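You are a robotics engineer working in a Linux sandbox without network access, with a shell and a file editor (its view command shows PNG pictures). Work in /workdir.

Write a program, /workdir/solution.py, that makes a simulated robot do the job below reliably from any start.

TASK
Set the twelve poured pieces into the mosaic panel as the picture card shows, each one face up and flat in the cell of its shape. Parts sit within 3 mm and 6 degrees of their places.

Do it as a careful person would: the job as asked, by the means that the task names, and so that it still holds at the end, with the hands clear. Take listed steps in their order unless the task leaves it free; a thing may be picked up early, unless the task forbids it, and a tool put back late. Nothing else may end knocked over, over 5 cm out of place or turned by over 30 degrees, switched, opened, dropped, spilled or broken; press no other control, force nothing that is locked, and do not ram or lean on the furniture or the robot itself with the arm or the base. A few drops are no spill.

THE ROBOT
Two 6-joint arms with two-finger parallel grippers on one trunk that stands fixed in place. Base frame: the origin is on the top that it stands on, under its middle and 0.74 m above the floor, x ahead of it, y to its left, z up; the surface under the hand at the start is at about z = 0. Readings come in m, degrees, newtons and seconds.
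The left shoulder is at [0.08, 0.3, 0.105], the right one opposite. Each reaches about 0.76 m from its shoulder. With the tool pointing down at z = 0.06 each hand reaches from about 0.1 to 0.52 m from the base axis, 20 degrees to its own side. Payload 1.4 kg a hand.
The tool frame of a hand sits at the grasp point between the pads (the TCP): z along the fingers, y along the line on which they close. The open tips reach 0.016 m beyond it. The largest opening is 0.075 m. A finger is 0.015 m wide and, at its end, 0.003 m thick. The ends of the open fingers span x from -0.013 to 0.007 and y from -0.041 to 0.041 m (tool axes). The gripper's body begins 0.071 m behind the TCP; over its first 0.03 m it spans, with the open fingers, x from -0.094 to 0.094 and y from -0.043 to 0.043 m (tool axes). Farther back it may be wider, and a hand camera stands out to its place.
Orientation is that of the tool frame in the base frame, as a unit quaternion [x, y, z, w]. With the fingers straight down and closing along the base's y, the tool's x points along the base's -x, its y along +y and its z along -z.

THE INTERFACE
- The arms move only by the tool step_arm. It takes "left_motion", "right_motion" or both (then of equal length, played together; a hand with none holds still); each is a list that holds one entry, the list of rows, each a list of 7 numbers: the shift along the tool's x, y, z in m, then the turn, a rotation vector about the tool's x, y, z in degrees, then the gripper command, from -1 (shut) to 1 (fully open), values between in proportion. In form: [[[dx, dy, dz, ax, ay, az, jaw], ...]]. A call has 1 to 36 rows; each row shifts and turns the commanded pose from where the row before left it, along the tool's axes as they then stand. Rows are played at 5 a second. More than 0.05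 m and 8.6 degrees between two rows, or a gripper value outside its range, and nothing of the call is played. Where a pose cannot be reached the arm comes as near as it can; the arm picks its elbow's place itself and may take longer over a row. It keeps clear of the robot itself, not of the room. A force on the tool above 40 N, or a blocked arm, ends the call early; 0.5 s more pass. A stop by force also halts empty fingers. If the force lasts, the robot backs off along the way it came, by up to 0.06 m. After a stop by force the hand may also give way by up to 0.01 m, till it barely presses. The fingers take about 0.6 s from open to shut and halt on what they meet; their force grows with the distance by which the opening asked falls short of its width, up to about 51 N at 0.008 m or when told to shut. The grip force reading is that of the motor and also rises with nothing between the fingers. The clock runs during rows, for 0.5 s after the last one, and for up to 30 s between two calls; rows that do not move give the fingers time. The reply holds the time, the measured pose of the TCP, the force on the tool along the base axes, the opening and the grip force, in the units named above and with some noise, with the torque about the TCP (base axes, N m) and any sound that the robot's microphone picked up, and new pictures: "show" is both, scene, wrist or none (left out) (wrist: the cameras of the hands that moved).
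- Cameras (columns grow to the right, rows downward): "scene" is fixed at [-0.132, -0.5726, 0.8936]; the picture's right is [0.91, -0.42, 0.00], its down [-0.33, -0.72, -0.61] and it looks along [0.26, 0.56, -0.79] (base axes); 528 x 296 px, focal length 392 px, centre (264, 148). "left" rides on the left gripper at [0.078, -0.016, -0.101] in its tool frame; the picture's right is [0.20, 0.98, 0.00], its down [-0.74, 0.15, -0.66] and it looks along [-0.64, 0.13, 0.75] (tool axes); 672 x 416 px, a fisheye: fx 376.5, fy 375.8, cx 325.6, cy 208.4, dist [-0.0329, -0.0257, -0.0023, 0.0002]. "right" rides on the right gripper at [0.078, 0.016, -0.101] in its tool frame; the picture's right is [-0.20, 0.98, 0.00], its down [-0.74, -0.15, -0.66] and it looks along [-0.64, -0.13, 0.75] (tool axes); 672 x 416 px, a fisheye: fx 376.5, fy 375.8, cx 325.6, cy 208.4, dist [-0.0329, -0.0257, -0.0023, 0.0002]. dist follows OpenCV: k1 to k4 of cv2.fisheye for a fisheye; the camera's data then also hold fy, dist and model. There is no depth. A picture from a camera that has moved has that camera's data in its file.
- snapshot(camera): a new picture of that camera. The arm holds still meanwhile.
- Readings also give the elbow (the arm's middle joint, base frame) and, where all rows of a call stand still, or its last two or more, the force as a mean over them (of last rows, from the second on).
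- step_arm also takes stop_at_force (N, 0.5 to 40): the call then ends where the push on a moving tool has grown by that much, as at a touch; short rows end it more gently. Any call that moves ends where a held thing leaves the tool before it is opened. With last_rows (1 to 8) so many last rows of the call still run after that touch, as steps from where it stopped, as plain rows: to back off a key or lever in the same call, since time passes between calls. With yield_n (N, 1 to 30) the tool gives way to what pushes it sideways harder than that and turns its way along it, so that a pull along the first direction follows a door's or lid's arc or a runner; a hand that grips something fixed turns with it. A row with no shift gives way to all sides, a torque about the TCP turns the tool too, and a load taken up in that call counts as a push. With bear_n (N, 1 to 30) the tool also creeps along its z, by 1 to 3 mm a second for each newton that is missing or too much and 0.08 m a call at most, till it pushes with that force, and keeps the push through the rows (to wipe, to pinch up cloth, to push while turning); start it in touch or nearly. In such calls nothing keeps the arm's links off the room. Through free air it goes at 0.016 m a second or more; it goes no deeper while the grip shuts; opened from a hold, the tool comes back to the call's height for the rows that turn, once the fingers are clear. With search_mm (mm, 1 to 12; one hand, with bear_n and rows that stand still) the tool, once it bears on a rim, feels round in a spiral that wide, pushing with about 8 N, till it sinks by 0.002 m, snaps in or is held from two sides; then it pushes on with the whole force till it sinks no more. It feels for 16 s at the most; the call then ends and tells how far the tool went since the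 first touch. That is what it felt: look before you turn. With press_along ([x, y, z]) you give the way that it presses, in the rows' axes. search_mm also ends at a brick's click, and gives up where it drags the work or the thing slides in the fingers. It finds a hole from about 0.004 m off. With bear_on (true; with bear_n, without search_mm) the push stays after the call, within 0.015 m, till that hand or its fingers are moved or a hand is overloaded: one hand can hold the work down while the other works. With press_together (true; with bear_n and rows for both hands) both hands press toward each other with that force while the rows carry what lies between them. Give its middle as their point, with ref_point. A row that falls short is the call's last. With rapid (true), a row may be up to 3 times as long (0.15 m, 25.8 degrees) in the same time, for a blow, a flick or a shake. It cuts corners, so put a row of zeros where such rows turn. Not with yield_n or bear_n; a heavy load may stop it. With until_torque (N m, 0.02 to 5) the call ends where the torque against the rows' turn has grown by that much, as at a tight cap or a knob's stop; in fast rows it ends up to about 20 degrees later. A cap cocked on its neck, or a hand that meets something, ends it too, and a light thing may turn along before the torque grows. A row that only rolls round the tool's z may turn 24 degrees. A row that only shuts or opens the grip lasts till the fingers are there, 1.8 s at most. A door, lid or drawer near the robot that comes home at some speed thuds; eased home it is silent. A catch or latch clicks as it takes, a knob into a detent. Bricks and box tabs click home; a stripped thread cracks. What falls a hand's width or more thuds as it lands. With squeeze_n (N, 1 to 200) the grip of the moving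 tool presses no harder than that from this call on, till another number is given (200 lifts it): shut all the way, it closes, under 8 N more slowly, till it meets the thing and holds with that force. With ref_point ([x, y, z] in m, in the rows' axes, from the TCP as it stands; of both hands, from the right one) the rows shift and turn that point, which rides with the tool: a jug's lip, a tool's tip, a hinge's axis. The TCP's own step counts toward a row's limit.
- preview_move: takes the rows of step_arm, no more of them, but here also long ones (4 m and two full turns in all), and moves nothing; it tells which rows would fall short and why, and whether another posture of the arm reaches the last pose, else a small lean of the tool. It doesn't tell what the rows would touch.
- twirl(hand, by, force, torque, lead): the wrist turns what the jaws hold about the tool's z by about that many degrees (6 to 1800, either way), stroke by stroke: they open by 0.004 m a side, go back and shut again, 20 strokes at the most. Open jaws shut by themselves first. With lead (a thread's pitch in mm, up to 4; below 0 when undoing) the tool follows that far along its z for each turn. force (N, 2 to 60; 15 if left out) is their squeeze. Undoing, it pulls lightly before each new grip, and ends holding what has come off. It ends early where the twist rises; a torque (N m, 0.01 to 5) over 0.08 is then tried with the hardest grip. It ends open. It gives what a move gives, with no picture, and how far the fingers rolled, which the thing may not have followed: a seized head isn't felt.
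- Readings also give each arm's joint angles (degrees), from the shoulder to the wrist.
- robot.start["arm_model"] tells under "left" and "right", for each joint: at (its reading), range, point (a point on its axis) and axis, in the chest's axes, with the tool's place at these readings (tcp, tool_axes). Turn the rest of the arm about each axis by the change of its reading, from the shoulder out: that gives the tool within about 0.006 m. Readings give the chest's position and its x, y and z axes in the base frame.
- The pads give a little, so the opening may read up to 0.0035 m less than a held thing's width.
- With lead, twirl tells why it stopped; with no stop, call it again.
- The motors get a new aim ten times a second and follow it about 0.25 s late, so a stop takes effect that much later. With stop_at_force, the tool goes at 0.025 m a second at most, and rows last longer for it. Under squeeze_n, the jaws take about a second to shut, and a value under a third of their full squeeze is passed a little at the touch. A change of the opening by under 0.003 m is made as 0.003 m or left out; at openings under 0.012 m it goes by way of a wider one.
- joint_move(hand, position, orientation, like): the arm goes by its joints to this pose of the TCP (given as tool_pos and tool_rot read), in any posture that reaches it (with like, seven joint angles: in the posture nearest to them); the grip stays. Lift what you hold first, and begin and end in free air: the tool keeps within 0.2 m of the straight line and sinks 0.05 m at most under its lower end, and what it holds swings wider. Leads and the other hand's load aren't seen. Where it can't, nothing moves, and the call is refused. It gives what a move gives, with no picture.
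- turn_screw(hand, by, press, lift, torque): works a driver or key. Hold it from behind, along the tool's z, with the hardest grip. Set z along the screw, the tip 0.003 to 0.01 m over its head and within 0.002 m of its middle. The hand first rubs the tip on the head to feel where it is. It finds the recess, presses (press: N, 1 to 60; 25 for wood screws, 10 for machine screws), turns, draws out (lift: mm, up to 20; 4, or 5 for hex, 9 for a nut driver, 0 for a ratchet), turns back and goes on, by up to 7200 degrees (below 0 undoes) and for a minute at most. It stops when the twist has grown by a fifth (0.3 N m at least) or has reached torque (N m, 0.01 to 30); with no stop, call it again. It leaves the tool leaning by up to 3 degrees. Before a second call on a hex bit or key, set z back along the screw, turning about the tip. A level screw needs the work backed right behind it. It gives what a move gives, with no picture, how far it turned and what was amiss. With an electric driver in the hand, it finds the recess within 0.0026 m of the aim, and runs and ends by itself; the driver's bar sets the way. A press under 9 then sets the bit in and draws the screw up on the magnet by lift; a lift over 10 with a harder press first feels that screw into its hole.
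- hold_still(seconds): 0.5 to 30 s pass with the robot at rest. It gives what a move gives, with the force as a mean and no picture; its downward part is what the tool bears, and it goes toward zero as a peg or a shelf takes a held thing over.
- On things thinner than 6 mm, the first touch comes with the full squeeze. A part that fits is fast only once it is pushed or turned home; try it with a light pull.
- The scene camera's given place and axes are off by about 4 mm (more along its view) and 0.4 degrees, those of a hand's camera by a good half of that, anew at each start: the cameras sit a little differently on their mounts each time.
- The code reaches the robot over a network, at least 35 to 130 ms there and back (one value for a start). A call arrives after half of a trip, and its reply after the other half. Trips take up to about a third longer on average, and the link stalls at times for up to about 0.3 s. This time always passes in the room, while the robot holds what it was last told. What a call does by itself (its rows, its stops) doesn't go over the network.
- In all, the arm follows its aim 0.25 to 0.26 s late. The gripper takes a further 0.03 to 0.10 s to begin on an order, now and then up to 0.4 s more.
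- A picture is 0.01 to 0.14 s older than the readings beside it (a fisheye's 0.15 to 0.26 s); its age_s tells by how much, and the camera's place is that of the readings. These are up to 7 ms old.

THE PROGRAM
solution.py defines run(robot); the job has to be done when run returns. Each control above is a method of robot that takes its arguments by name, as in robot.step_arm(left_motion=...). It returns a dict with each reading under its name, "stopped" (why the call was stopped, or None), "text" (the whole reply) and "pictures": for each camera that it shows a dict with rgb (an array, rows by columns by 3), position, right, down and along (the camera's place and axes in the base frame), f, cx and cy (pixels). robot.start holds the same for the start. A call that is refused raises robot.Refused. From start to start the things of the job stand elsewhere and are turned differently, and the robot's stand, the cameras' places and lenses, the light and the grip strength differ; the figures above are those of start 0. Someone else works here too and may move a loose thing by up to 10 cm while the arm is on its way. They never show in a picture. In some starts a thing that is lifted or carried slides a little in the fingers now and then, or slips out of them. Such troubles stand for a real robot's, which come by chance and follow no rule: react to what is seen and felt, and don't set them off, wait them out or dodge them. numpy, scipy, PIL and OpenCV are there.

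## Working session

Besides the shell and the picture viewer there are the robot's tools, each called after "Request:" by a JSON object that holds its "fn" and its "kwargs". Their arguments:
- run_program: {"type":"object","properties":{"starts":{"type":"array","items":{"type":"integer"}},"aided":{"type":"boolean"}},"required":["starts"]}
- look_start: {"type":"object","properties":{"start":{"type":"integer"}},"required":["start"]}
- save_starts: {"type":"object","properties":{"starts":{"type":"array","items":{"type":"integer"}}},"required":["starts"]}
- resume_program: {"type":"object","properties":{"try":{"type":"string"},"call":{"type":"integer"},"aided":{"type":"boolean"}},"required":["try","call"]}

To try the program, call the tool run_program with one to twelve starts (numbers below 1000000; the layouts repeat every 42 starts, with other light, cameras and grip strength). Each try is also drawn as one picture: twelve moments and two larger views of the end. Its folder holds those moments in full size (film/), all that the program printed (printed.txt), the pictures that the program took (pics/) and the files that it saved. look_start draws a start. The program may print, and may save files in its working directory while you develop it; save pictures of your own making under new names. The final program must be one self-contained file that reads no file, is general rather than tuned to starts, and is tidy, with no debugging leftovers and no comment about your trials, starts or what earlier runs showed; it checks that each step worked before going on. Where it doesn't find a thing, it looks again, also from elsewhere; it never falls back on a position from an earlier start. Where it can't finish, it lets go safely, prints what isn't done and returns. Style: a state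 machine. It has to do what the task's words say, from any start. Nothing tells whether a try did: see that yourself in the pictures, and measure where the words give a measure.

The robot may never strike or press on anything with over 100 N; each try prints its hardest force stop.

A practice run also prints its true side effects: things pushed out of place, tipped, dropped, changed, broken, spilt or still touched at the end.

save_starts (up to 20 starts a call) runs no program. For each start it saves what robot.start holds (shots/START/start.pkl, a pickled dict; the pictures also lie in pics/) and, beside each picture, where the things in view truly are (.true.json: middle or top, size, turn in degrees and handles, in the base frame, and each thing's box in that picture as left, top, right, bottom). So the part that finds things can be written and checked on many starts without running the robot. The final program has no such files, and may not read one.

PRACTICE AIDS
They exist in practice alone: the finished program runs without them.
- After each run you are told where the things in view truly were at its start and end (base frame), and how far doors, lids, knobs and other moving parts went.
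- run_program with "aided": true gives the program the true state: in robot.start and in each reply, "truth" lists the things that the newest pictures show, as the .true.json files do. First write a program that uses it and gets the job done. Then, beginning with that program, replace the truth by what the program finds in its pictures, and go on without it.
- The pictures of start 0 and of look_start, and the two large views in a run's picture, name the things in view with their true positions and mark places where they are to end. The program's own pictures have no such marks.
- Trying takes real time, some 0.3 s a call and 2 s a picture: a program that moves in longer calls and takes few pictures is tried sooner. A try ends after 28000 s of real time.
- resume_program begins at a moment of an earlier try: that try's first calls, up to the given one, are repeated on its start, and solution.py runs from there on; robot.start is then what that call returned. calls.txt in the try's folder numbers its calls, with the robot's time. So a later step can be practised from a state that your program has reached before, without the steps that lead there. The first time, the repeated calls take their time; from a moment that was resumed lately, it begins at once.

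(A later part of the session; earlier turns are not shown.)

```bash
                continue
            tips = moved(self.over_cell(0), FINGER_FACE)[:, 2].min()
            low = np.clip(FLOOR + THICKNESS - 0.8 * MM - tips, RIB_TOP - 3.5 * MM, RIB_TOP + 1 * MM)
            self.steer(self.over_cell(low), rows=3)
            for k in range(12 if attempt > 1 else 0):
                self.steer(shift(*(about_z(k * np.pi / 3)[:2, 0] * 1.5 * MM * (k < 11))) @ self.over_cell(low))
            amiss = self.sight_cell(free=False)
            if amiss:
                return amiss
            sideways, height = shape.misfit(self.held_place())
            say("  in", step_between(shape.seat, self.held_place()) / UNITS, "%.1f %.1f" % (sideways / MM, height / MM))  #D
            if sideways < 0.9 * MM or (sideways < 1.6 * MM and height < RIB_TOP - FLOOR - 1 * MM):
                break
        if sideways > 3 * MM:
            return self.put_back
        self.world.on_panel[self.piece] = raised(self.held_place(), 4 * MM)
        self.let_go()
        return self.inspect

    def inspect(self):
        """Rises and sees whether the piece lies flat in its cell."""
        world = self.world
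        self.rise()
        view = self.look()
        self.belief.loosen(PANEL, 0.5 * MM)
        if not world.track(view, PANEL):
            return self.examine
        if not world.confirm(view, self.piece):
            return self.examine
        for piece in world.seated():
            world.confirm(view, piece)
        return self.choose

    def examine(self):
        """Looks closely at a piece on the panel that isn't known to be seated."""
        world, shape = self.world, SHAPES[self.piece]
        self.tries[self.piece] += 1
        top = levelled(world.place(self.piece), FLOOR + THICKNESS + TIP)
        stances = [(self.planner.rate(side, tool, TRAVEL) + (side != self.arm.side), side, tool)
                   for side in self.arms for tool in (top @ lying(0, 0, yaw) @ pose(DOWN @ about_y(lean * DEG))
                                                      for yaw in YAWS[::3] for lean in (0, -15))]
        for _, side, tool in sorted(stances, key=lambda stance: stance[0])[:3]:
            view = self.look_from(side, self.belief.joints(side, self.above(tool, 0.06)), OPEN)
            if PANEL in world.take_in([view]):
                if world.confirm(view, self.piece):
                    self.confirmed.add(self.piece)
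                    return self.choose
                if world.locate_on_panel(view, self.piece):
                    say("  askew", step_between(shape.seat, world.on_panel[self.piece]) / UNITS)  #D
                    self.stance = tool
                    return self.choose if shape.is_seated(world.on_panel[self.piece]) else self.rub_in
        world.forget(self.piece)
        return self.search

    def rub_in(self):
        """Sets the fingertips on a piece that rests on the ribs and slides it home."""
        world = self.world
        seat, lies = world.place(PANEL) @ SHAPES[self.piece].seat, world.place(self.piece)
        hold = inverse(levelled(lies)) @ self.stance
        top = moved(lies, np.array([0, 0, THICKNESS]))[2]
        self.arm.gap = 14 * MM
        self.steer(self.above(levelled(lies) @ hold, top + 6 * MM), rows=3)
        self.arm.play(look=False)
        self.steer(self.above(levelled(lies) @ hold, top - 3 * MM), rows=3)
        self.steer(self.above(levelled(seat) @ hold, top - 4 * MM), rows=4, stride=2 * MM)
        for k in range(14):
            circling = shift(*(about_z(k * np.pi / 3)[:2, 0] * 3 * MM * (k < 13)))
            self.steer(circling @ self.above(levelled(seat) @ hold, top - 4 * MM - k * 0.25 * MM))
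        self.arm.play(look=False, free=False)
        self.belief.loosen(PANEL, 3 * MM)
        return self.inspect

    def put_back(self):
        """Gives up the way that was planned for the held piece, and returns it to where it lay."""
        self.planner.barred.add((self.plan.side, self.plan.grasp))
        self.plan = self.plan._replace(spot=self.origin)
        return self.lay_down

    def lay_down(self):
        """Lays the held piece on the table."""
        world, tool = self.world, self.plan.spot @ self.plan.grasp.tool
        self.travel_above(tool)
        view = self.look()
        if not self.is_holding():
            return self.recover
        world.track_held(view, [doubt_of(0.4, 0.4, 0.8, 0.8), doubt_of(4, 3, 10, 8)])
        world.take_in([view])
        self.steer(self.above(tool, 6 * MM), stride=0.015)
        self.arm.play(look=False)
        self.steer(self.above(tool, -1 * MM), rows=3)
        self.belief.enter(self.piece, tool @ world.in_hand, 0.004)
        self.let_go()
        self.rise()
        found = world.take_in([self.look()])
        if self.piece not in found:
            world.forget(self.piece)
        if self.plan.spot is not self.origin:
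            self.planner.barred -= set(itertools.product(self.arms, FINE_GRASPS[self.piece] + FIRM_GRASPS[self.piece]))
        return self.search if world.missing() else self.choose

    def recover(self):
        """After a mishap: rises clear, takes stock of what is held, and goes on from there."""
        world, arm = self.world, self.arm
        arm.rows, arm.goal = [], arm.joints
        self.belief.arm_at(arm.side, arm.joints)
        if world.held is not None and not self.is_holding():
            lost, place = world.held, world.tool(arm) @ world.in_hand
            say("  lost", lost, place[:3, 3])  #D
            self.belief.enter(lost, place)
            world.forget(lost)
            on_panel = inverse(world.place(PANEL)) @ place
            if RIB_FIELD.outside(on_panel[:2, 3]) < 0:
                world.on_panel[lost] = levelled(on_panel, RIB_TOP)
        elif self.plan:
            self.planner.barred.add((self.plan.side, self.plan.grasp))
        self.rise()
        arm.play(look=False, free=False)
        arm.jump(arm.joints)
        if world.held is not None:
            return self.put_back
        arm.gap = OPEN
        world.take_in([self.look()])
        return self.search if world.missing() else self.choose

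    def check(self):
        """Looks at the whole panel once more; a piece that doesn't show seated is examined."""
        world = self.world
        for side, joints in self.outlooks([world.place(PANEL)])[:4]:
            if set(world.seated()) <= self.confirmed:
                break
            view = self.look_from(side, joints)
            if PANEL in world.take_in([view]):
                self.confirmed |= {piece for piece in world.seated() if world.confirm(view, piece)}
        for self.piece in set(world.seated()) - self.confirmed:
            if self.tries[self.piece] < TRIES:
                return self.examine
        return self.finish

    def finish(self):
        self.park()


def run(robot):
    Job(robot).run()
E
python - <<'E'
p='/workdir/dev/rec.py';s=open(p).read()
s=s.replace("""        a = (view.arm.hand, thing, fit.pose, fit.support, fit.count)
""","""        uv = view.pixels(moved(fit.pose, fit.points)).astype(np.float16) if fit.count >= 12 else None
        a = (view.call, view.arm.hand, thing, fit.pose, fit.support, fit.count, uv, fit.agrees if uv is not None else None)
""")
s=s.replace("class Rec:","""UNITS = np.array([MM] * 3 + [DEG] * 3)
plain_view = View.__init__


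def view_init(s, arm):
    plain_view(s, arm); s.call = len(REC[0].log) - 1 if REC else 0


View.__init__ = view_init
SAID = []


def say(*a):
    line = '%d ' % (len(REC[0].log) - 1) + ' '.join(str(x) for x in a)
    SAID.append(line)


class Rec:""")
s=s.replace("""        print(traceback.format_exc()[-900:])
    finally:
""","""        print(traceback.format_exc()[-900:]); SAID.append(traceback.format_exc())
    finally:
        open('said.txt', 'w').write('\\n'.join(SAID) + '\\n')
        import collections, resource
        print(dict(collections.Counter(l.split()[1] for l in SAID if l.split(' ')[1].isalpha())), 'cpu %.0f' % time.process_time(), 'MB', resource.getrusage(resource.RUSAGE_SELF).ru_maxrss // 1024)
        print([l[:90] for l in SAID if 'interrupted' in l][:5])
""")
open(p,'w').write(s)
p='/workdir/dev/lib.py';s=open(p).read()
s=s.replace("def note(*a): NOTES.append(a)","def note(*a): NOTES.append(a)\ndef say(*a): print(*a)")
s=s.replace("def rd(o,h)","UNITS=np.array([MM]*3+[DEG]*3)\ndef rd(o,h)")
open(p,'w').write(s)
E
cat > dev/t.py <<'E'
from lib import *
run='009_start2'
L,N=load(run);arms={h:Arm(Stub(full(L[0][2])),h) for h in SIDES}
for n in N:
    if n[1]=='camera': arms[n[2]].camera=n[3]
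views=[];TR=alltruth(L[:17]);w=World()
for n,kw,o in L[1:17]:
    for h in o['pictures']:
        arms[h].read(full(o));v=View(arms[h]);views.append(v)
t=time.time();print(w.take_in(views),time.time()-t);w.find_obstacles(views);print(time.time()-t)
for k in range(13): print(k,(step_between(TR[k],w.place(k))/UNITS)[[0,1,5]])
print([(n[2],round(n[4])) for n in NOTES if n[0]=='update'])
p=Planner(w);t=time.time();R=p.relocations(3);print(time.time()-t,len(R),R[0].cost,R[0].spot[:2,3],len(p.free_spots(3)))
# seated pieces
ims=[]
for call,seated in ((78,[10,6,5,7,0,3,1]),(115,[10,6,5,7,0,3,1,2,9,4,8]),(126,list(range(12))),(51,[10,6,5,7])):
    o=full(L[call][2]);h=list(o['pictures'])[0];a=arms[h];a.read(o);v=View(a);w.belief.arm_at(a.side,a.joints)
    for k in seated: w.forget(k)
    w.on_panel={k:SHAPES[k].seat for k in seated}
    del NOTES[:];t=time.time();print(w.track(v,PANEL),time.time()-t,[w.confirm(v,k) for k in seated],w.track(v,PANEL))
    print([(n[2],round(n[3].support,2),n[3].count) for n in NOTES if n[0]=='fit'])
    print([(step_between(SHAPES[k].seat,w.on_panel[k])/UNITS)[[0,1,5]].round(1).tolist() for k in seated])
    im=canvas(a.picture,2,.8);drawfit(im,v,[n[3] for n in NOTES if n[0]=='fit'][-1]);ims.append(im[:600])
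sheet(ims[:3],'/tmp/a.png',1)
E
cd dev; python t.py
```

```text
{np.int64(0), np.int64(1), np.int64(2), np.int64(3), np.int64(4), np.int64(5), np.int64(6), np.int64(7), np.int64(8), np.int64(9), np.int64(10), np.int64(11), 12} 7.494229793548584
10.33434247970581
0 [ 1.39  5.07 -0.  ]
1 [-0.62  5.75  1.04]
2 [3.74 3.69 0.24]
3 [ 5.93 -1.11  0.67]
4 [ 5.67 -2.98  0.75]
5 [-0.72  2.71  0.34]
6 [-1.96 -4.77  0.65]
7 [ 1.77  4.43 -0.29]
8 [-4.32  3.35  0.48]
9 [ 1.22 -4.7   0.45]
10 [2.89 0.25 0.61]
11 [-6.   -3.56  0.64]
12 [4.63 0.31 0.34]
[(12, 3), (12, 10), (12, 5), (12, 4), (12, 9), (12, 7), (np.int64(3), 5), (np.int64(10), 5), (np.int64(3), 0), (np.int64(1), 2), (np.int64(11), 1), (np.int64(10), 0), (np.int64(6), 4), (np.int64(4), 2), (np.int64(3), 3), (np.int64(1), 4), (np.int64(0), 1), (12, 4), (np.int64(11), 2), (np.int64(9), 3), (np.int64(8), 1), (np.int64(4), 3), (12, 9), (np.int64(7), 5), (np.int64(5), 2), (np.int64(1), 38), (12, 5), (np.int64(7), 4), (np.int64(6), 7), (np.int64(5), 3), (np.int64(2), 1), (np.int64(1), 5), (np.int64(11), 4), (np.int64(4), 1), (np.int64(2), 0), (12, 2), (np.int64(9), 1), (np.int64(7), 1), (np.int64(4), 11), (np.int64(0), 7), (12, 8), (np.int64(11), 19), (np.int64(9), 1), (np.int64(8), 1), (np.int64(5), 3), (np.int64(4), 6), (12, 7), (np.int64(9), 1), (np.int64(8), 3), (np.int64(5), 8), (np.int64(2), 8)]
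0.8244607448577881 116 4.608865635703538 [0.22 0.22] 25Traceback (most recent call last):
  File "/workdir/dev/t.py", line 17, in <module>
    o=full(L[call][2]);h=list(o['pictures'])[0];a=arms[h];a.read(o);v=View(a);w.belief.arm_at(a.side,a.joints)
                         ~~~~~~~~~~~~~~~~~~~^^^
IndexError: list index out of range
```

View /tmp/a.png

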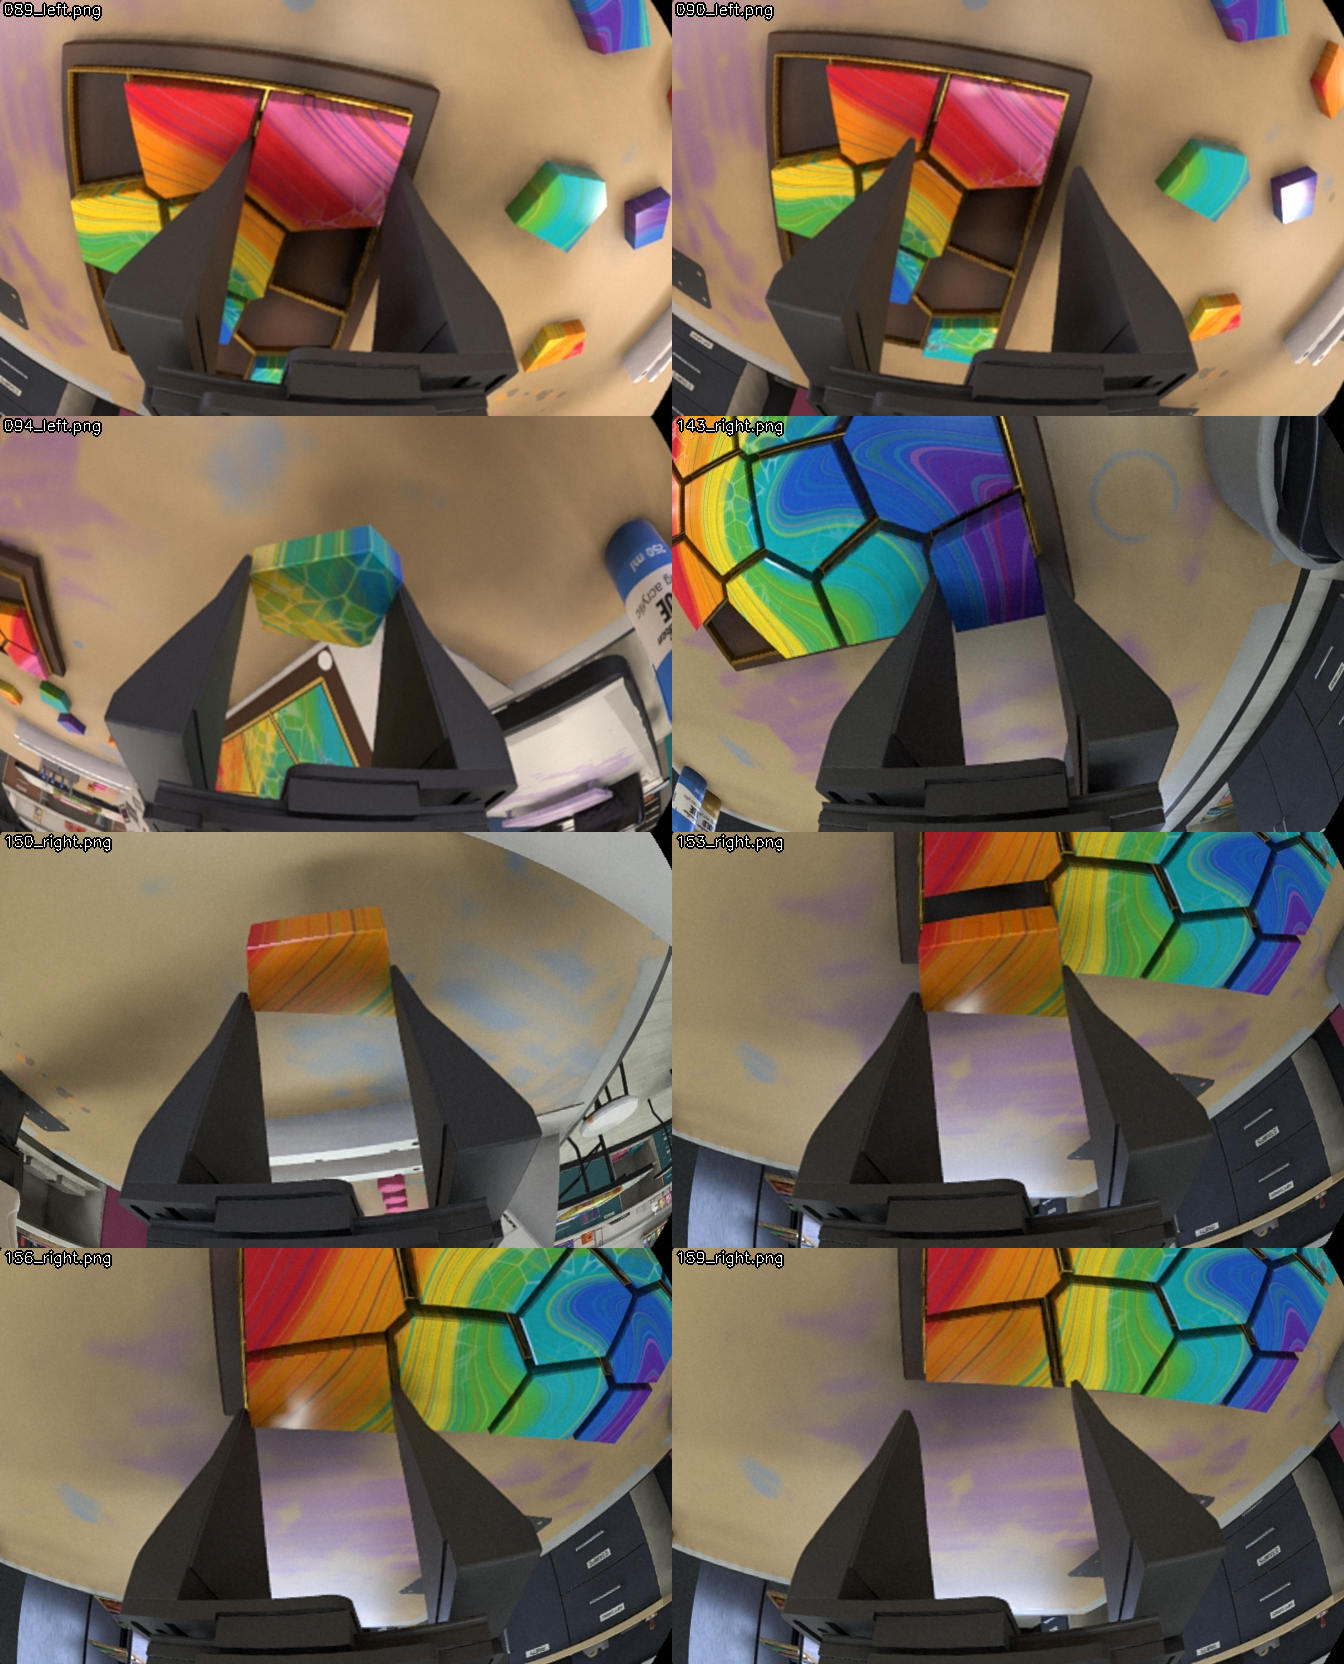

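```bash
cd /workdir && ls -la . src dev runs && wc -l src/* && cat src/a_geometry.py src/b_model.py
```

```text
.:
total 76
drwxr-xr-x  8 agent agent  4096 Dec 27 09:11 .
drwxr-xr-x 22 root  root   4096 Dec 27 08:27 ..
drwxr-xr-x  2 agent agent  4096 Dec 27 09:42 dev
drwxr-xr-x  2 agent agent  4096 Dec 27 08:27 pics
drwxr-xr-x 11 agent agent  4096 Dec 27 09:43 runs
drwxr-xr-x 47 agent agent  4096 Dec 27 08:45 shots
-rw-r--r--  1 agent agent 44807 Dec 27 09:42 solution.py
drwxr-xr-x  2 agent agent  4096 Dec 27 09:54 src
drwxr-xr-x  3 agent agent  4096 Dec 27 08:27 start0

dev:
total 3500
drwxr-xr-x 2 agent agent    4096 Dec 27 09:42 .
drwxr-xr-x 8 agent agent    4096 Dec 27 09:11 ..
-rw-r--r-- 1 agent agent     421 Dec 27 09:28 build.py
-rw-r--r-- 1 agent agent    1632 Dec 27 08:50 cam.py
-rw-r--r-- 1 agent agent    1024 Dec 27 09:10 common.py
-rw-r--r-- 1 agent agent    1334 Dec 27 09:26 cover.py
-rw-r--r-- 1 agent agent    2506 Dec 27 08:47 e1.py
-rw-r--r-- 1 agent agent    2209 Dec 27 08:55 e2.py
-rw-r--r-- 1 agent agent    2871 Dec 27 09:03 e3.py
-rw-r--r-- 1 agent agent    5266 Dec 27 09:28 e4.py
-rw-r--r-- 1 agent agent    2204 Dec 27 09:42 e5.py
-rw-r--r-- 1 agent agent    3073 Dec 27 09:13 fing.py
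-rw-r--r-- 1 agent agent    2401 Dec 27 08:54 fit2.py
-rw-r--r-- 1 agent agent    6831 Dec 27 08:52 fitpanel.py
-rw-r--r-- 1 agent agent    1453 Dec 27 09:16 hue.py
-rw-r--r-- 1 agent agent    1230 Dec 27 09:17 hues.txt
-rw-r--r-- 1 agent agent    1013 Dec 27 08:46 k0.py
-rw-r--r-- 1 agent agent    2244 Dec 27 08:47 kin.py
-rw-r--r-- 1 agent agent    2207 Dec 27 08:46 layouts.py
-rw-r--r-- 1 agent agent    2541 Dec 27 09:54 lib.py
-rw-r--r-- 1 agent agent   15818 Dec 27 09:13 mounts.pkl
-rw-r--r-- 1 agent agent    3605 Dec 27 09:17 pan.py
-rw-r--r-- 1 agent agent    2405 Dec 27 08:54 panel.pkl
-rw-r--r-- 1 agent agent    2439 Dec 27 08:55 panel2.pkl
-rw-r--r-- 1 agent agent  443098 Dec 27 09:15 pc.pkl
-rw-r--r-- 1 agent agent    2333 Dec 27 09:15 pc.py
-rw-r--r-- 1 agent agent    2675 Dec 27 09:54 rec.py
-rw-r--r-- 1 agent agent     818 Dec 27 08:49 sheet.py
-rw-r--r-- 1 agent agent    1441 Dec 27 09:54 t.py
-rw-r--r-- 1 agent agent 3000250 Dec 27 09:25 tex.pkl

runs:
total 44
drwxr-xr-x 11 agent agent 4096 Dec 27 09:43 .
drwxr-xr-x  8 agent agent 4096 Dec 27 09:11 ..
drwxr-xr-x  4 agent agent 4096 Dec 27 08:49 004_start0
drwxr-xr-x  3 agent agent 4096 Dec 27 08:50 005_start37
drwxr-xr-x  4 agent agent 4096 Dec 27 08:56 006_start2
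drwxr-xr-x  4 agent agent 4096 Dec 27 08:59 007_start2
drwxr-xr-x  4 agent agent 4096 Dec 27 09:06 008_start21
drwxr-xr-x  4 agent agent 4096 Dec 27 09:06 008_start6
drwxr-xr-x  4 agent agent 4096 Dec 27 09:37 009_start15
drwxr-xr-x  4 agent agent 4096 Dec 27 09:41 009_start2
drwxr-xr-x  4 agent agent 4096 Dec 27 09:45 010_start15

src:
total 100
drwxr-xr-x 2 agent agent  4096 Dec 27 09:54 .
drwxr-xr-x 8 agent agent  4096 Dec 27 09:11 ..
-rw-r--r-- 1 agent agent  5811 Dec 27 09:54 a_geometry.py
-rw-r--r-- 1 agent agent  6759 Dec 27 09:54 b_model.py
-rw-r--r-- 1 agent agent  7546 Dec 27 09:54 c_vision.py
-rw-r--r-- 1 agent agent  5969 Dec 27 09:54 d_arm.py
-rw-r--r-- 1 agent agent  4662 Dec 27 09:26 e_belief.py
-rw-r--r-- 1 agent agent  7176 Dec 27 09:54 e_spot.py
-rw-r--r-- 1 agent agent 11713 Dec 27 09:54 f_world.py
-rw-r--r-- 1 agent agent 10445 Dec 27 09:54 g_plan.py
-rw-r--r-- 1 agent agent 19000 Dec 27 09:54 h_job.py
  181 src/a_geometry.py
  127 src/b_model.py
  141 src/c_vision.py
  129 src/d_arm.py
  101 src/e_belief.py
  136 src/e_spot.py
  234 src/f_world.py
  197 src/g_plan.py
  414 src/h_job.py
 1660 total
"""Sets the twelve poured pieces into the mosaic panel.

The hand cameras find the panel, the card and the pieces. Each piece is taken by its upper
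rim, steered over its cell by sight, let in and looked at again. Lengths are in metres and
angles in radians unless a name says otherwise; poses are 4 x 4 matrices.
"""
import collections
import itertools

import cv2
import numpy as np
from scipy.spatial import ConvexHull
from scipy.spatial.transform import Rotation

cv2.setNumThreads(1)
MM = 0.001
DEG = np.pi / 180


# ---------------------------------------------------------------- poses

def turn(vector):
    return cv2.Rodrigues(np.asarray(vector, float))[0]


def turn_vector(matrix):
    return Rotation.from_matrix(matrix).as_rotvec()


def about_x(a):
    return np.array([[1, 0, 0], [0, np.cos(a), -np.sin(a)], [0, np.sin(a), np.cos(a)]])


def about_y(a):
    return np.array([[np.cos(a), 0, np.sin(a)], [0, 1, 0], [-np.sin(a), 0, np.cos(a)]])


def about_z(a):
    return np.array([[np.cos(a), -np.sin(a), 0], [np.sin(a), np.cos(a), 0], [0, 0, 1]])


def pose(rotation=np.eye(3), position=(0, 0, 0)):
    result = np.eye(4)
    result[:3, :3], result[:3, 3] = rotation, position
    return result


def shift(x=0.0, y=0.0, z=0.0):
    return pose(position=(x, y, z))


def lying(x, y, yaw, z=0.0):
    """The pose of a thing that lies level."""
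    return pose(about_z(yaw), (x, y, z))


def inverse(p):
    return pose(p[:3, :3].T, -p[:3, :3].T @ p[:3, 3])


def moved(p, points):
    return points @ p[:3, :3].T + p[:3, 3]


def nudged(p, step):
    """A pose after a step (shift, then rotation vector) along its own axes."""
    return p @ pose(turn(step[3:]), step[:3])


def step_between(a, b):
    d = inverse(a) @ b
    return np.r_[d[:3, 3], turn_vector(d[:3, :3])]


def yaw_of(p):
    return np.arctan2(p[1, 0] - p[0, 1], p[0, 0] + p[1, 1])


def tilt_of(p):
    return np.arccos(np.clip(p[2, 2], -1, 1))


def levelled(p, z=0.0):
    return lying(p[0, 3], p[1, 3], yaw_of(p), z)


def length(vectors):
    return np.linalg.norm(vectors, axis=-1)


def unit(vectors):
    return vectors / (length(vectors)[..., None] + 1e-12)


def at_height(points, z):
    return np.concatenate([points, np.full(points.shape[:-1] + (1,), z)], axis=-1)


def lattice(xs, ys):
    return np.stack(np.meshgrid(xs, ys, indexing="ij"), -1)


def spread(a, b, gap, trim=0.0):
    """Evenly spaced points from a to b, leaving out a length at either end."""
    span = length(b - a)
    count = max(1, int((span - 2 * trim) / gap) + 1)
    part = np.linspace(trim, span - trim, count) / span if count > 1 else np.array([0.5])
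    return a + (b - a) * part[:, None]


class Polygon:
    """A convex outline with its corners listed anticlockwise; side i starts at corner i."""

    def __init__(self, corners):
        self.corners = np.array(corners, float)
        self.ends = np.roll(self.corners, -1, axis=0)
        along = unit(self.ends - self.corners)
        self.normals = np.c_[along[:, 1], -along[:, 0]]
        self.offsets = (self.normals * self.corners).sum(1)

    def outside(self, points):
        """How far points lie beyond the outline; below zero within it."""
        return (points[..., :2] @ self.normals.T - self.offsets).max(-1)

    def inset(self, by):
        pairs = [[i - 1, i] for i in range(len(self.corners))]
        return Polygon([np.linalg.solve(self.normals[p], self.offsets[p] - by) for p in pairs])

    def middle(self):
        weights = self.corners[:, 0] * self.ends[:, 1] - self.corners[:, 1] * self.ends[:, 0]
        return weights @ (self.corners + self.ends) / (3 * weights.sum())

    def rim(self, gap):
        return np.concatenate([spread(a, b, gap) for a, b in zip(self.corners, self.ends)])


def rectangle(x, y):
    return Polygon([(-x, -y), (x, -y), (x, y), (-x, y)])


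class Solid:
    """A convex body: its faces, and points along its edges for finding it in a picture."""

    def __init__(self, corners, gap=1.5 * MM, trim=1.5 * MM, shortest=4 * MM):
        self.corners = np.array(corners, float)
        hull = ConvexHull(self.corners)
        self.planes = np.unique(hull.equations.round(7), axis=0)
        rows = []
        for face, plane, others in zip(hull.simplices, hull.equations, hull.neighbors):
            for k in range(3):
                left, right = plane[:3], hull.equations[others[k], :3]
                a, b = self.corners[np.delete(face, k)]
                if left @ right < 0.999 and length(b - a) > shortest:
                    along = unit(np.cross(left, right))
                    rows += [(p, along, left, right) for p in spread(a, b, gap, trim)]
        self.edges = np.array(rows).reshape(-1, 4, 3)

    def outside(self, points):
        return (points @ self.planes[:, :3].T + self.planes[:, 3]).max(-1)

    def hides(self, eye, points, margin=0.0):
        """Which points lie in or behind the body for an eye; all in the body's frame."""
        start = self.planes[:, :3] @ eye + self.planes[:, 3] - margin
        rate = (points - eye) @ self.planes[:, :3].T + 1e-12
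        crossing = -start / rate
        enters = np.where(rate < 0, crossing, 0).max(1).clip(0)
        return enters < np.where(rate > 0, crossing, 1).min(1).clip(max=1)


def prism(outline, low, high, bevel=0.0):
    """The corners of an upright prism, its upper edge bevelled."""
    levels = [at_height(outline.corners, low), at_height(outline.corners, high - bevel)]
    return np.concatenate(levels + ([at_height(outline.inset(bevel).corners, high)] if bevel else []))


def contour(edges, eye):
    """The edge points, with their directions, that make up a body's outline for an eye."""
    sight = eye - edges[:, 0]
    keep = ((sight * edges[:, 2]).sum(1) > 0) & ((sight * edges[:, 3]).sum(1) <= 0)
    return edges[keep, :2]


# ---------------------------------------------------------------- the things of the job

# Where the panel's ribs meet, in mm from its middle, and the junctions round each cell.
JUNCTIONS = dict(
    A=(-100, -75), B=(-49.4, -75), C=(-13.1, -75), D=(53, -75), E=(100, -75), F=(100, -19.3),
    G=(100, 41.35), H=(100, 75), I=(38, 75), J=(-3.2, 75), K=(-57.7, 75), L=(-100, 75),
    M=(-100, 25.8), N=(-100, -22.8), a=(-62.1, 34.15), b=(-46.1, 22.2), c=(-44.8, -14.1),
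    d=(-60.85, -28), e=(-8.6, 36), f=(10.2, 15.7), g=(46.7, 19.1), h=(52.5, 29.4),
    i=(59.7, -14.1), j=(42.8, -37.65), k=(0.25, -30.8), l=(-3.7, -24.05))
CELL_RIMS = "ABdN BCklcd CDjk DEFij NdcbaM clfeb lkjigf iFGhg MaKL abeJK efghIJ hGHI".split()

# The picture on the card, row by row from the top: a letter for the hue of each 5 mm
# square, in steps of 15 degrees from a (pink) over f (yellow) and q (blue) to u (violet).
PICTURE = """
    ttuutrqqpoooooomkiijjjkiggffffgffeeeeeee ttuutrrqpoooooomkiijjjkiggffffgfeeeeeeee
    ttuusqrqoooooonljiijjjkjggfgfgffeeeeeeee tuutsqqqonoooonljiikjjkjggfgfffeeeeeeeee
    uuutsqqqonoooonlkjikkjjkhggggfeeeeeeeeee uuutrqqqonooooomlkjjjkjkigggffeeeeeeeedd
    uuutrqqqpnoooooomlkjjjjjjgggggeeeeeeeedd uuutrqqqpoooooooonmlkjjjkhggggeeeeeeedcc
    uuutsqrqponoooooooonnljjjigggfeeeeeedccc uuttsqqqrpnoooooooooonkjjjggggeeeeeedccc
    uutttrqqqqqonooooooooomjjjggggeeeeeecccc tttttsqqqqqpoonnoooooonjjjggffeeeeedcccc
    tttttsqqqqqqqppppoonoonkjkggggeeeeedcccc qrstttrqqrqqqrqqqppnoonkjkgggfeeeedccccc
    qqqrssrqqqrqqqqrrqpooomjjjgggfeeeedccccc qqqqqqqqqqqrqrqqrqooonljjhgffeeeeedccccc
    qqqqqqqqqqqrqqqqqooolllkigggfeeeedcccccc oopqqqqqqqrqqqqpoooojjkjgggffeeeedcccccc
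    ooooopqqqqppoppooomljjkggggfeeeedccccccb oooooooopooppponnmkkjhggggfeeeedccccccba
    ooonnooooopppolklkkjhggggfeeeeedcccccbaa oonooooopoonnmjjkmigffffffeeeedcccccbbaa
    ooooonmmmmmmlkkkihggffffeeeeeecccccbbaaa noonmmljkmllllligggffffeeeeeedcccccbaaaa
    ooomklllmlmmkihhgggggfeeeeeeedccccbaaaaa oonkjllllkljihhggggffeeeeeedcccccbbaaaaa
    oomkikklmkjhggggggffeeeeeeecccccbbaaaabb onljjjjkkiggggggggfeeeeeeeecccdcbaaaaaba
    omkijjjkjhggggggggeeeeeeeedcccccbbaaabaa nmjijijkiggffggggfeeeeeeedcccccbbbaaabaa
""".split()
HUES = np.array([[ord(letter) - ord("a") for letter in row] for row in PICTURE]) * 15 * DEG

THICKNESS = 16 * MM
BEVEL = 1.2 * MM
INSET = 1.95 * MM
FLOOR = 14 * MM
RIB_TOP = 21 * MM
RIB_SECTION = np.array([(1.28, 14), (1.0, 20.65), (0.75, 20.95)]) * MM
BOARD = rectangle(111.8 * MM, 86.8 * MM)
BOARD_SOLID = Solid([*prism(BOARD, 2.4 * MM, FLOOR, 1.2 * MM), *at_height(BOARD.inset(1.8 * MM).corners, 0)],
                    gap=4 * MM, trim=4 * MM, shortest=0.05)
RIB_FIELD = rectangle(101 * MM, 76 * MM)
RIB_FIELD_SOLID = Solid(prism(RIB_FIELD, FLOOR, RIB_TOP), shortest=1)


def hue_at(points):
    """The picture's hue, as a unit vector, at points of the panel."""
    row = np.clip((75 * MM - points[..., 1]) / (5 * MM), 0, 29).astype(int)
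    column = np.clip((100 * MM + points[..., 0]) / (5 * MM), 0, 39).astype(int)
    return np.stack([np.cos(HUES[row, column]), np.sin(HUES[row, column])], -1)


def rib_solid(a, b):
    across = unit(np.array([b[1] - a[1], a[0] - b[0]]))
    corners = [(*(end + side * half * across), z) for end in (a, b) for side in (-1, 1) for half, z in RIB_SECTION]
    return Solid(corners, gap=3 * MM, trim=4 * MM, shortest=10 * MM)


RIBS = [[np.array(JUNCTIONS[name]) * MM for name in ends]
        for ends in sorted({min(rim[i - 1], rim[i]) + max(rim[i - 1], rim[i])
                            for rim in CELL_RIMS for i in range(len(rim))})]
RIB_EDGES = np.concatenate([rib_solid(a, b).edges for a, b in RIBS])


class Shape:
    """One piece. Its frame has the panel's axes and lies under its middle."""

    def __init__(self, rim):
        self.cell = Polygon([np.array(JUNCTIONS[name]) * MM for name in rim])
        middle = self.cell.inset(INSET).middle()
        self.seat = shift(*middle, FLOOR)
        self.outline = Polygon(self.cell.inset(INSET).corners - middle)
        self.solid = Solid(prism(self.outline, 0, THICKNESS, BEVEL))
        self.lid = Solid([*at_height(self.outline.corners, THICKNESS - BEVEL),
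                          *at_height(self.outline.inset(BEVEL).corners, THICKNESS)], gap=2.5 * MM)
        self.core = Solid(prism(self.outline.inset(0.5 * MM), 0, THICKNESS - 0.6 * MM, BEVEL), shortest=1)

    def hues(self, points):
        return hue_at(points[..., :2] + self.seat[:2, 3])

    def misfit(self, place):
        """How far the piece, at a pose on the panel, stands over its seat: sideways, and its highest corner."""
        corners = moved(inverse(self.seat) @ place, at_height(self.outline.corners, 0))
        return self.outline.outside(corners).max(), corners[:, 2].max()

    def is_seated(self, place):
        sideways, height = self.misfit(place)
        return sideways < 2.2 * MM and height < 3.5 * MM


SHAPES = [Shape(rim) for rim in CELL_RIMS]

# The card leans back from its foot; its frame has x along the foot and y away from the robot.
CARD_SCALE = 1.45
CARD_PICTURE = pose(about_x(63 * DEG)) @ shift(y=0.132)
CARD = Solid([(x, y, z) for x in (-0.21, 0.21) for y, z in ((0, 0), (0.135, 0.265), (0.193, 0))], shortest=1)
BOTTLE_RADIUS, BOTTLE_HEIGHT = 0.027, 0.186


# ---------------------------------------------------------------- the hand

OPEN = 75 * MM
TIP = 16 * MM
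# A finger's cross-sections from the tip upward: z, x from, x to, thickness (mm, tool axes).
FINGER = np.array([(16, -7.2, 5.3, 3.2), (-12.3, -28.5, 6.2, 7.6), (-44, -55, 6.5, 20.4),
                   (-62, -70, 7, 23)]) * MM


def hand_solids(opening):
    """The parts of the hand that its camera sees, in the tool's frame."""
    parts = [[(x, side * (opening / 2 + y), z) for z, *span, thick in FINGER[k:k + 2]
              for x in span for y in (0, thick)] for side in (-1, 1) for k in range(3)]
    wide = max(opening / 2 + 0.024, 0.045)
    parts.append(list(itertools.product((-0.096, 0.006), (-wide, wide), (-0.09, -0.067))))
    return [Solid(corners, shortest=1) for corners in parts]


def finger_contour(opening):
    """Points and directions along the outline of both fingers, as the camera sees it."""
    (z0, back, front, end), (z1, back1, front1, knee), (z2, _, front2, root) = FINGER[:3]
    chain = np.array([(back1, 0.5 * MM, z1), (back, 0.5 * MM, z0), (front, 0.5 * MM, z0),
                      (front, end, z0), (front1, knee, z1), (front2, root, z2)]) + (0, opening / 2, 0)
    return np.array([(point, side * unit(a - b)) for side in (-1, 1)
                     for a, b in zip(chain[:-1] * (1, side, 1), chain[1:] * (1, side, 1))
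                     for point in spread(a, b, 0.5 * MM if length(a - b) < 5 * MM else 2 * MM, 0.7 * MM)])
```

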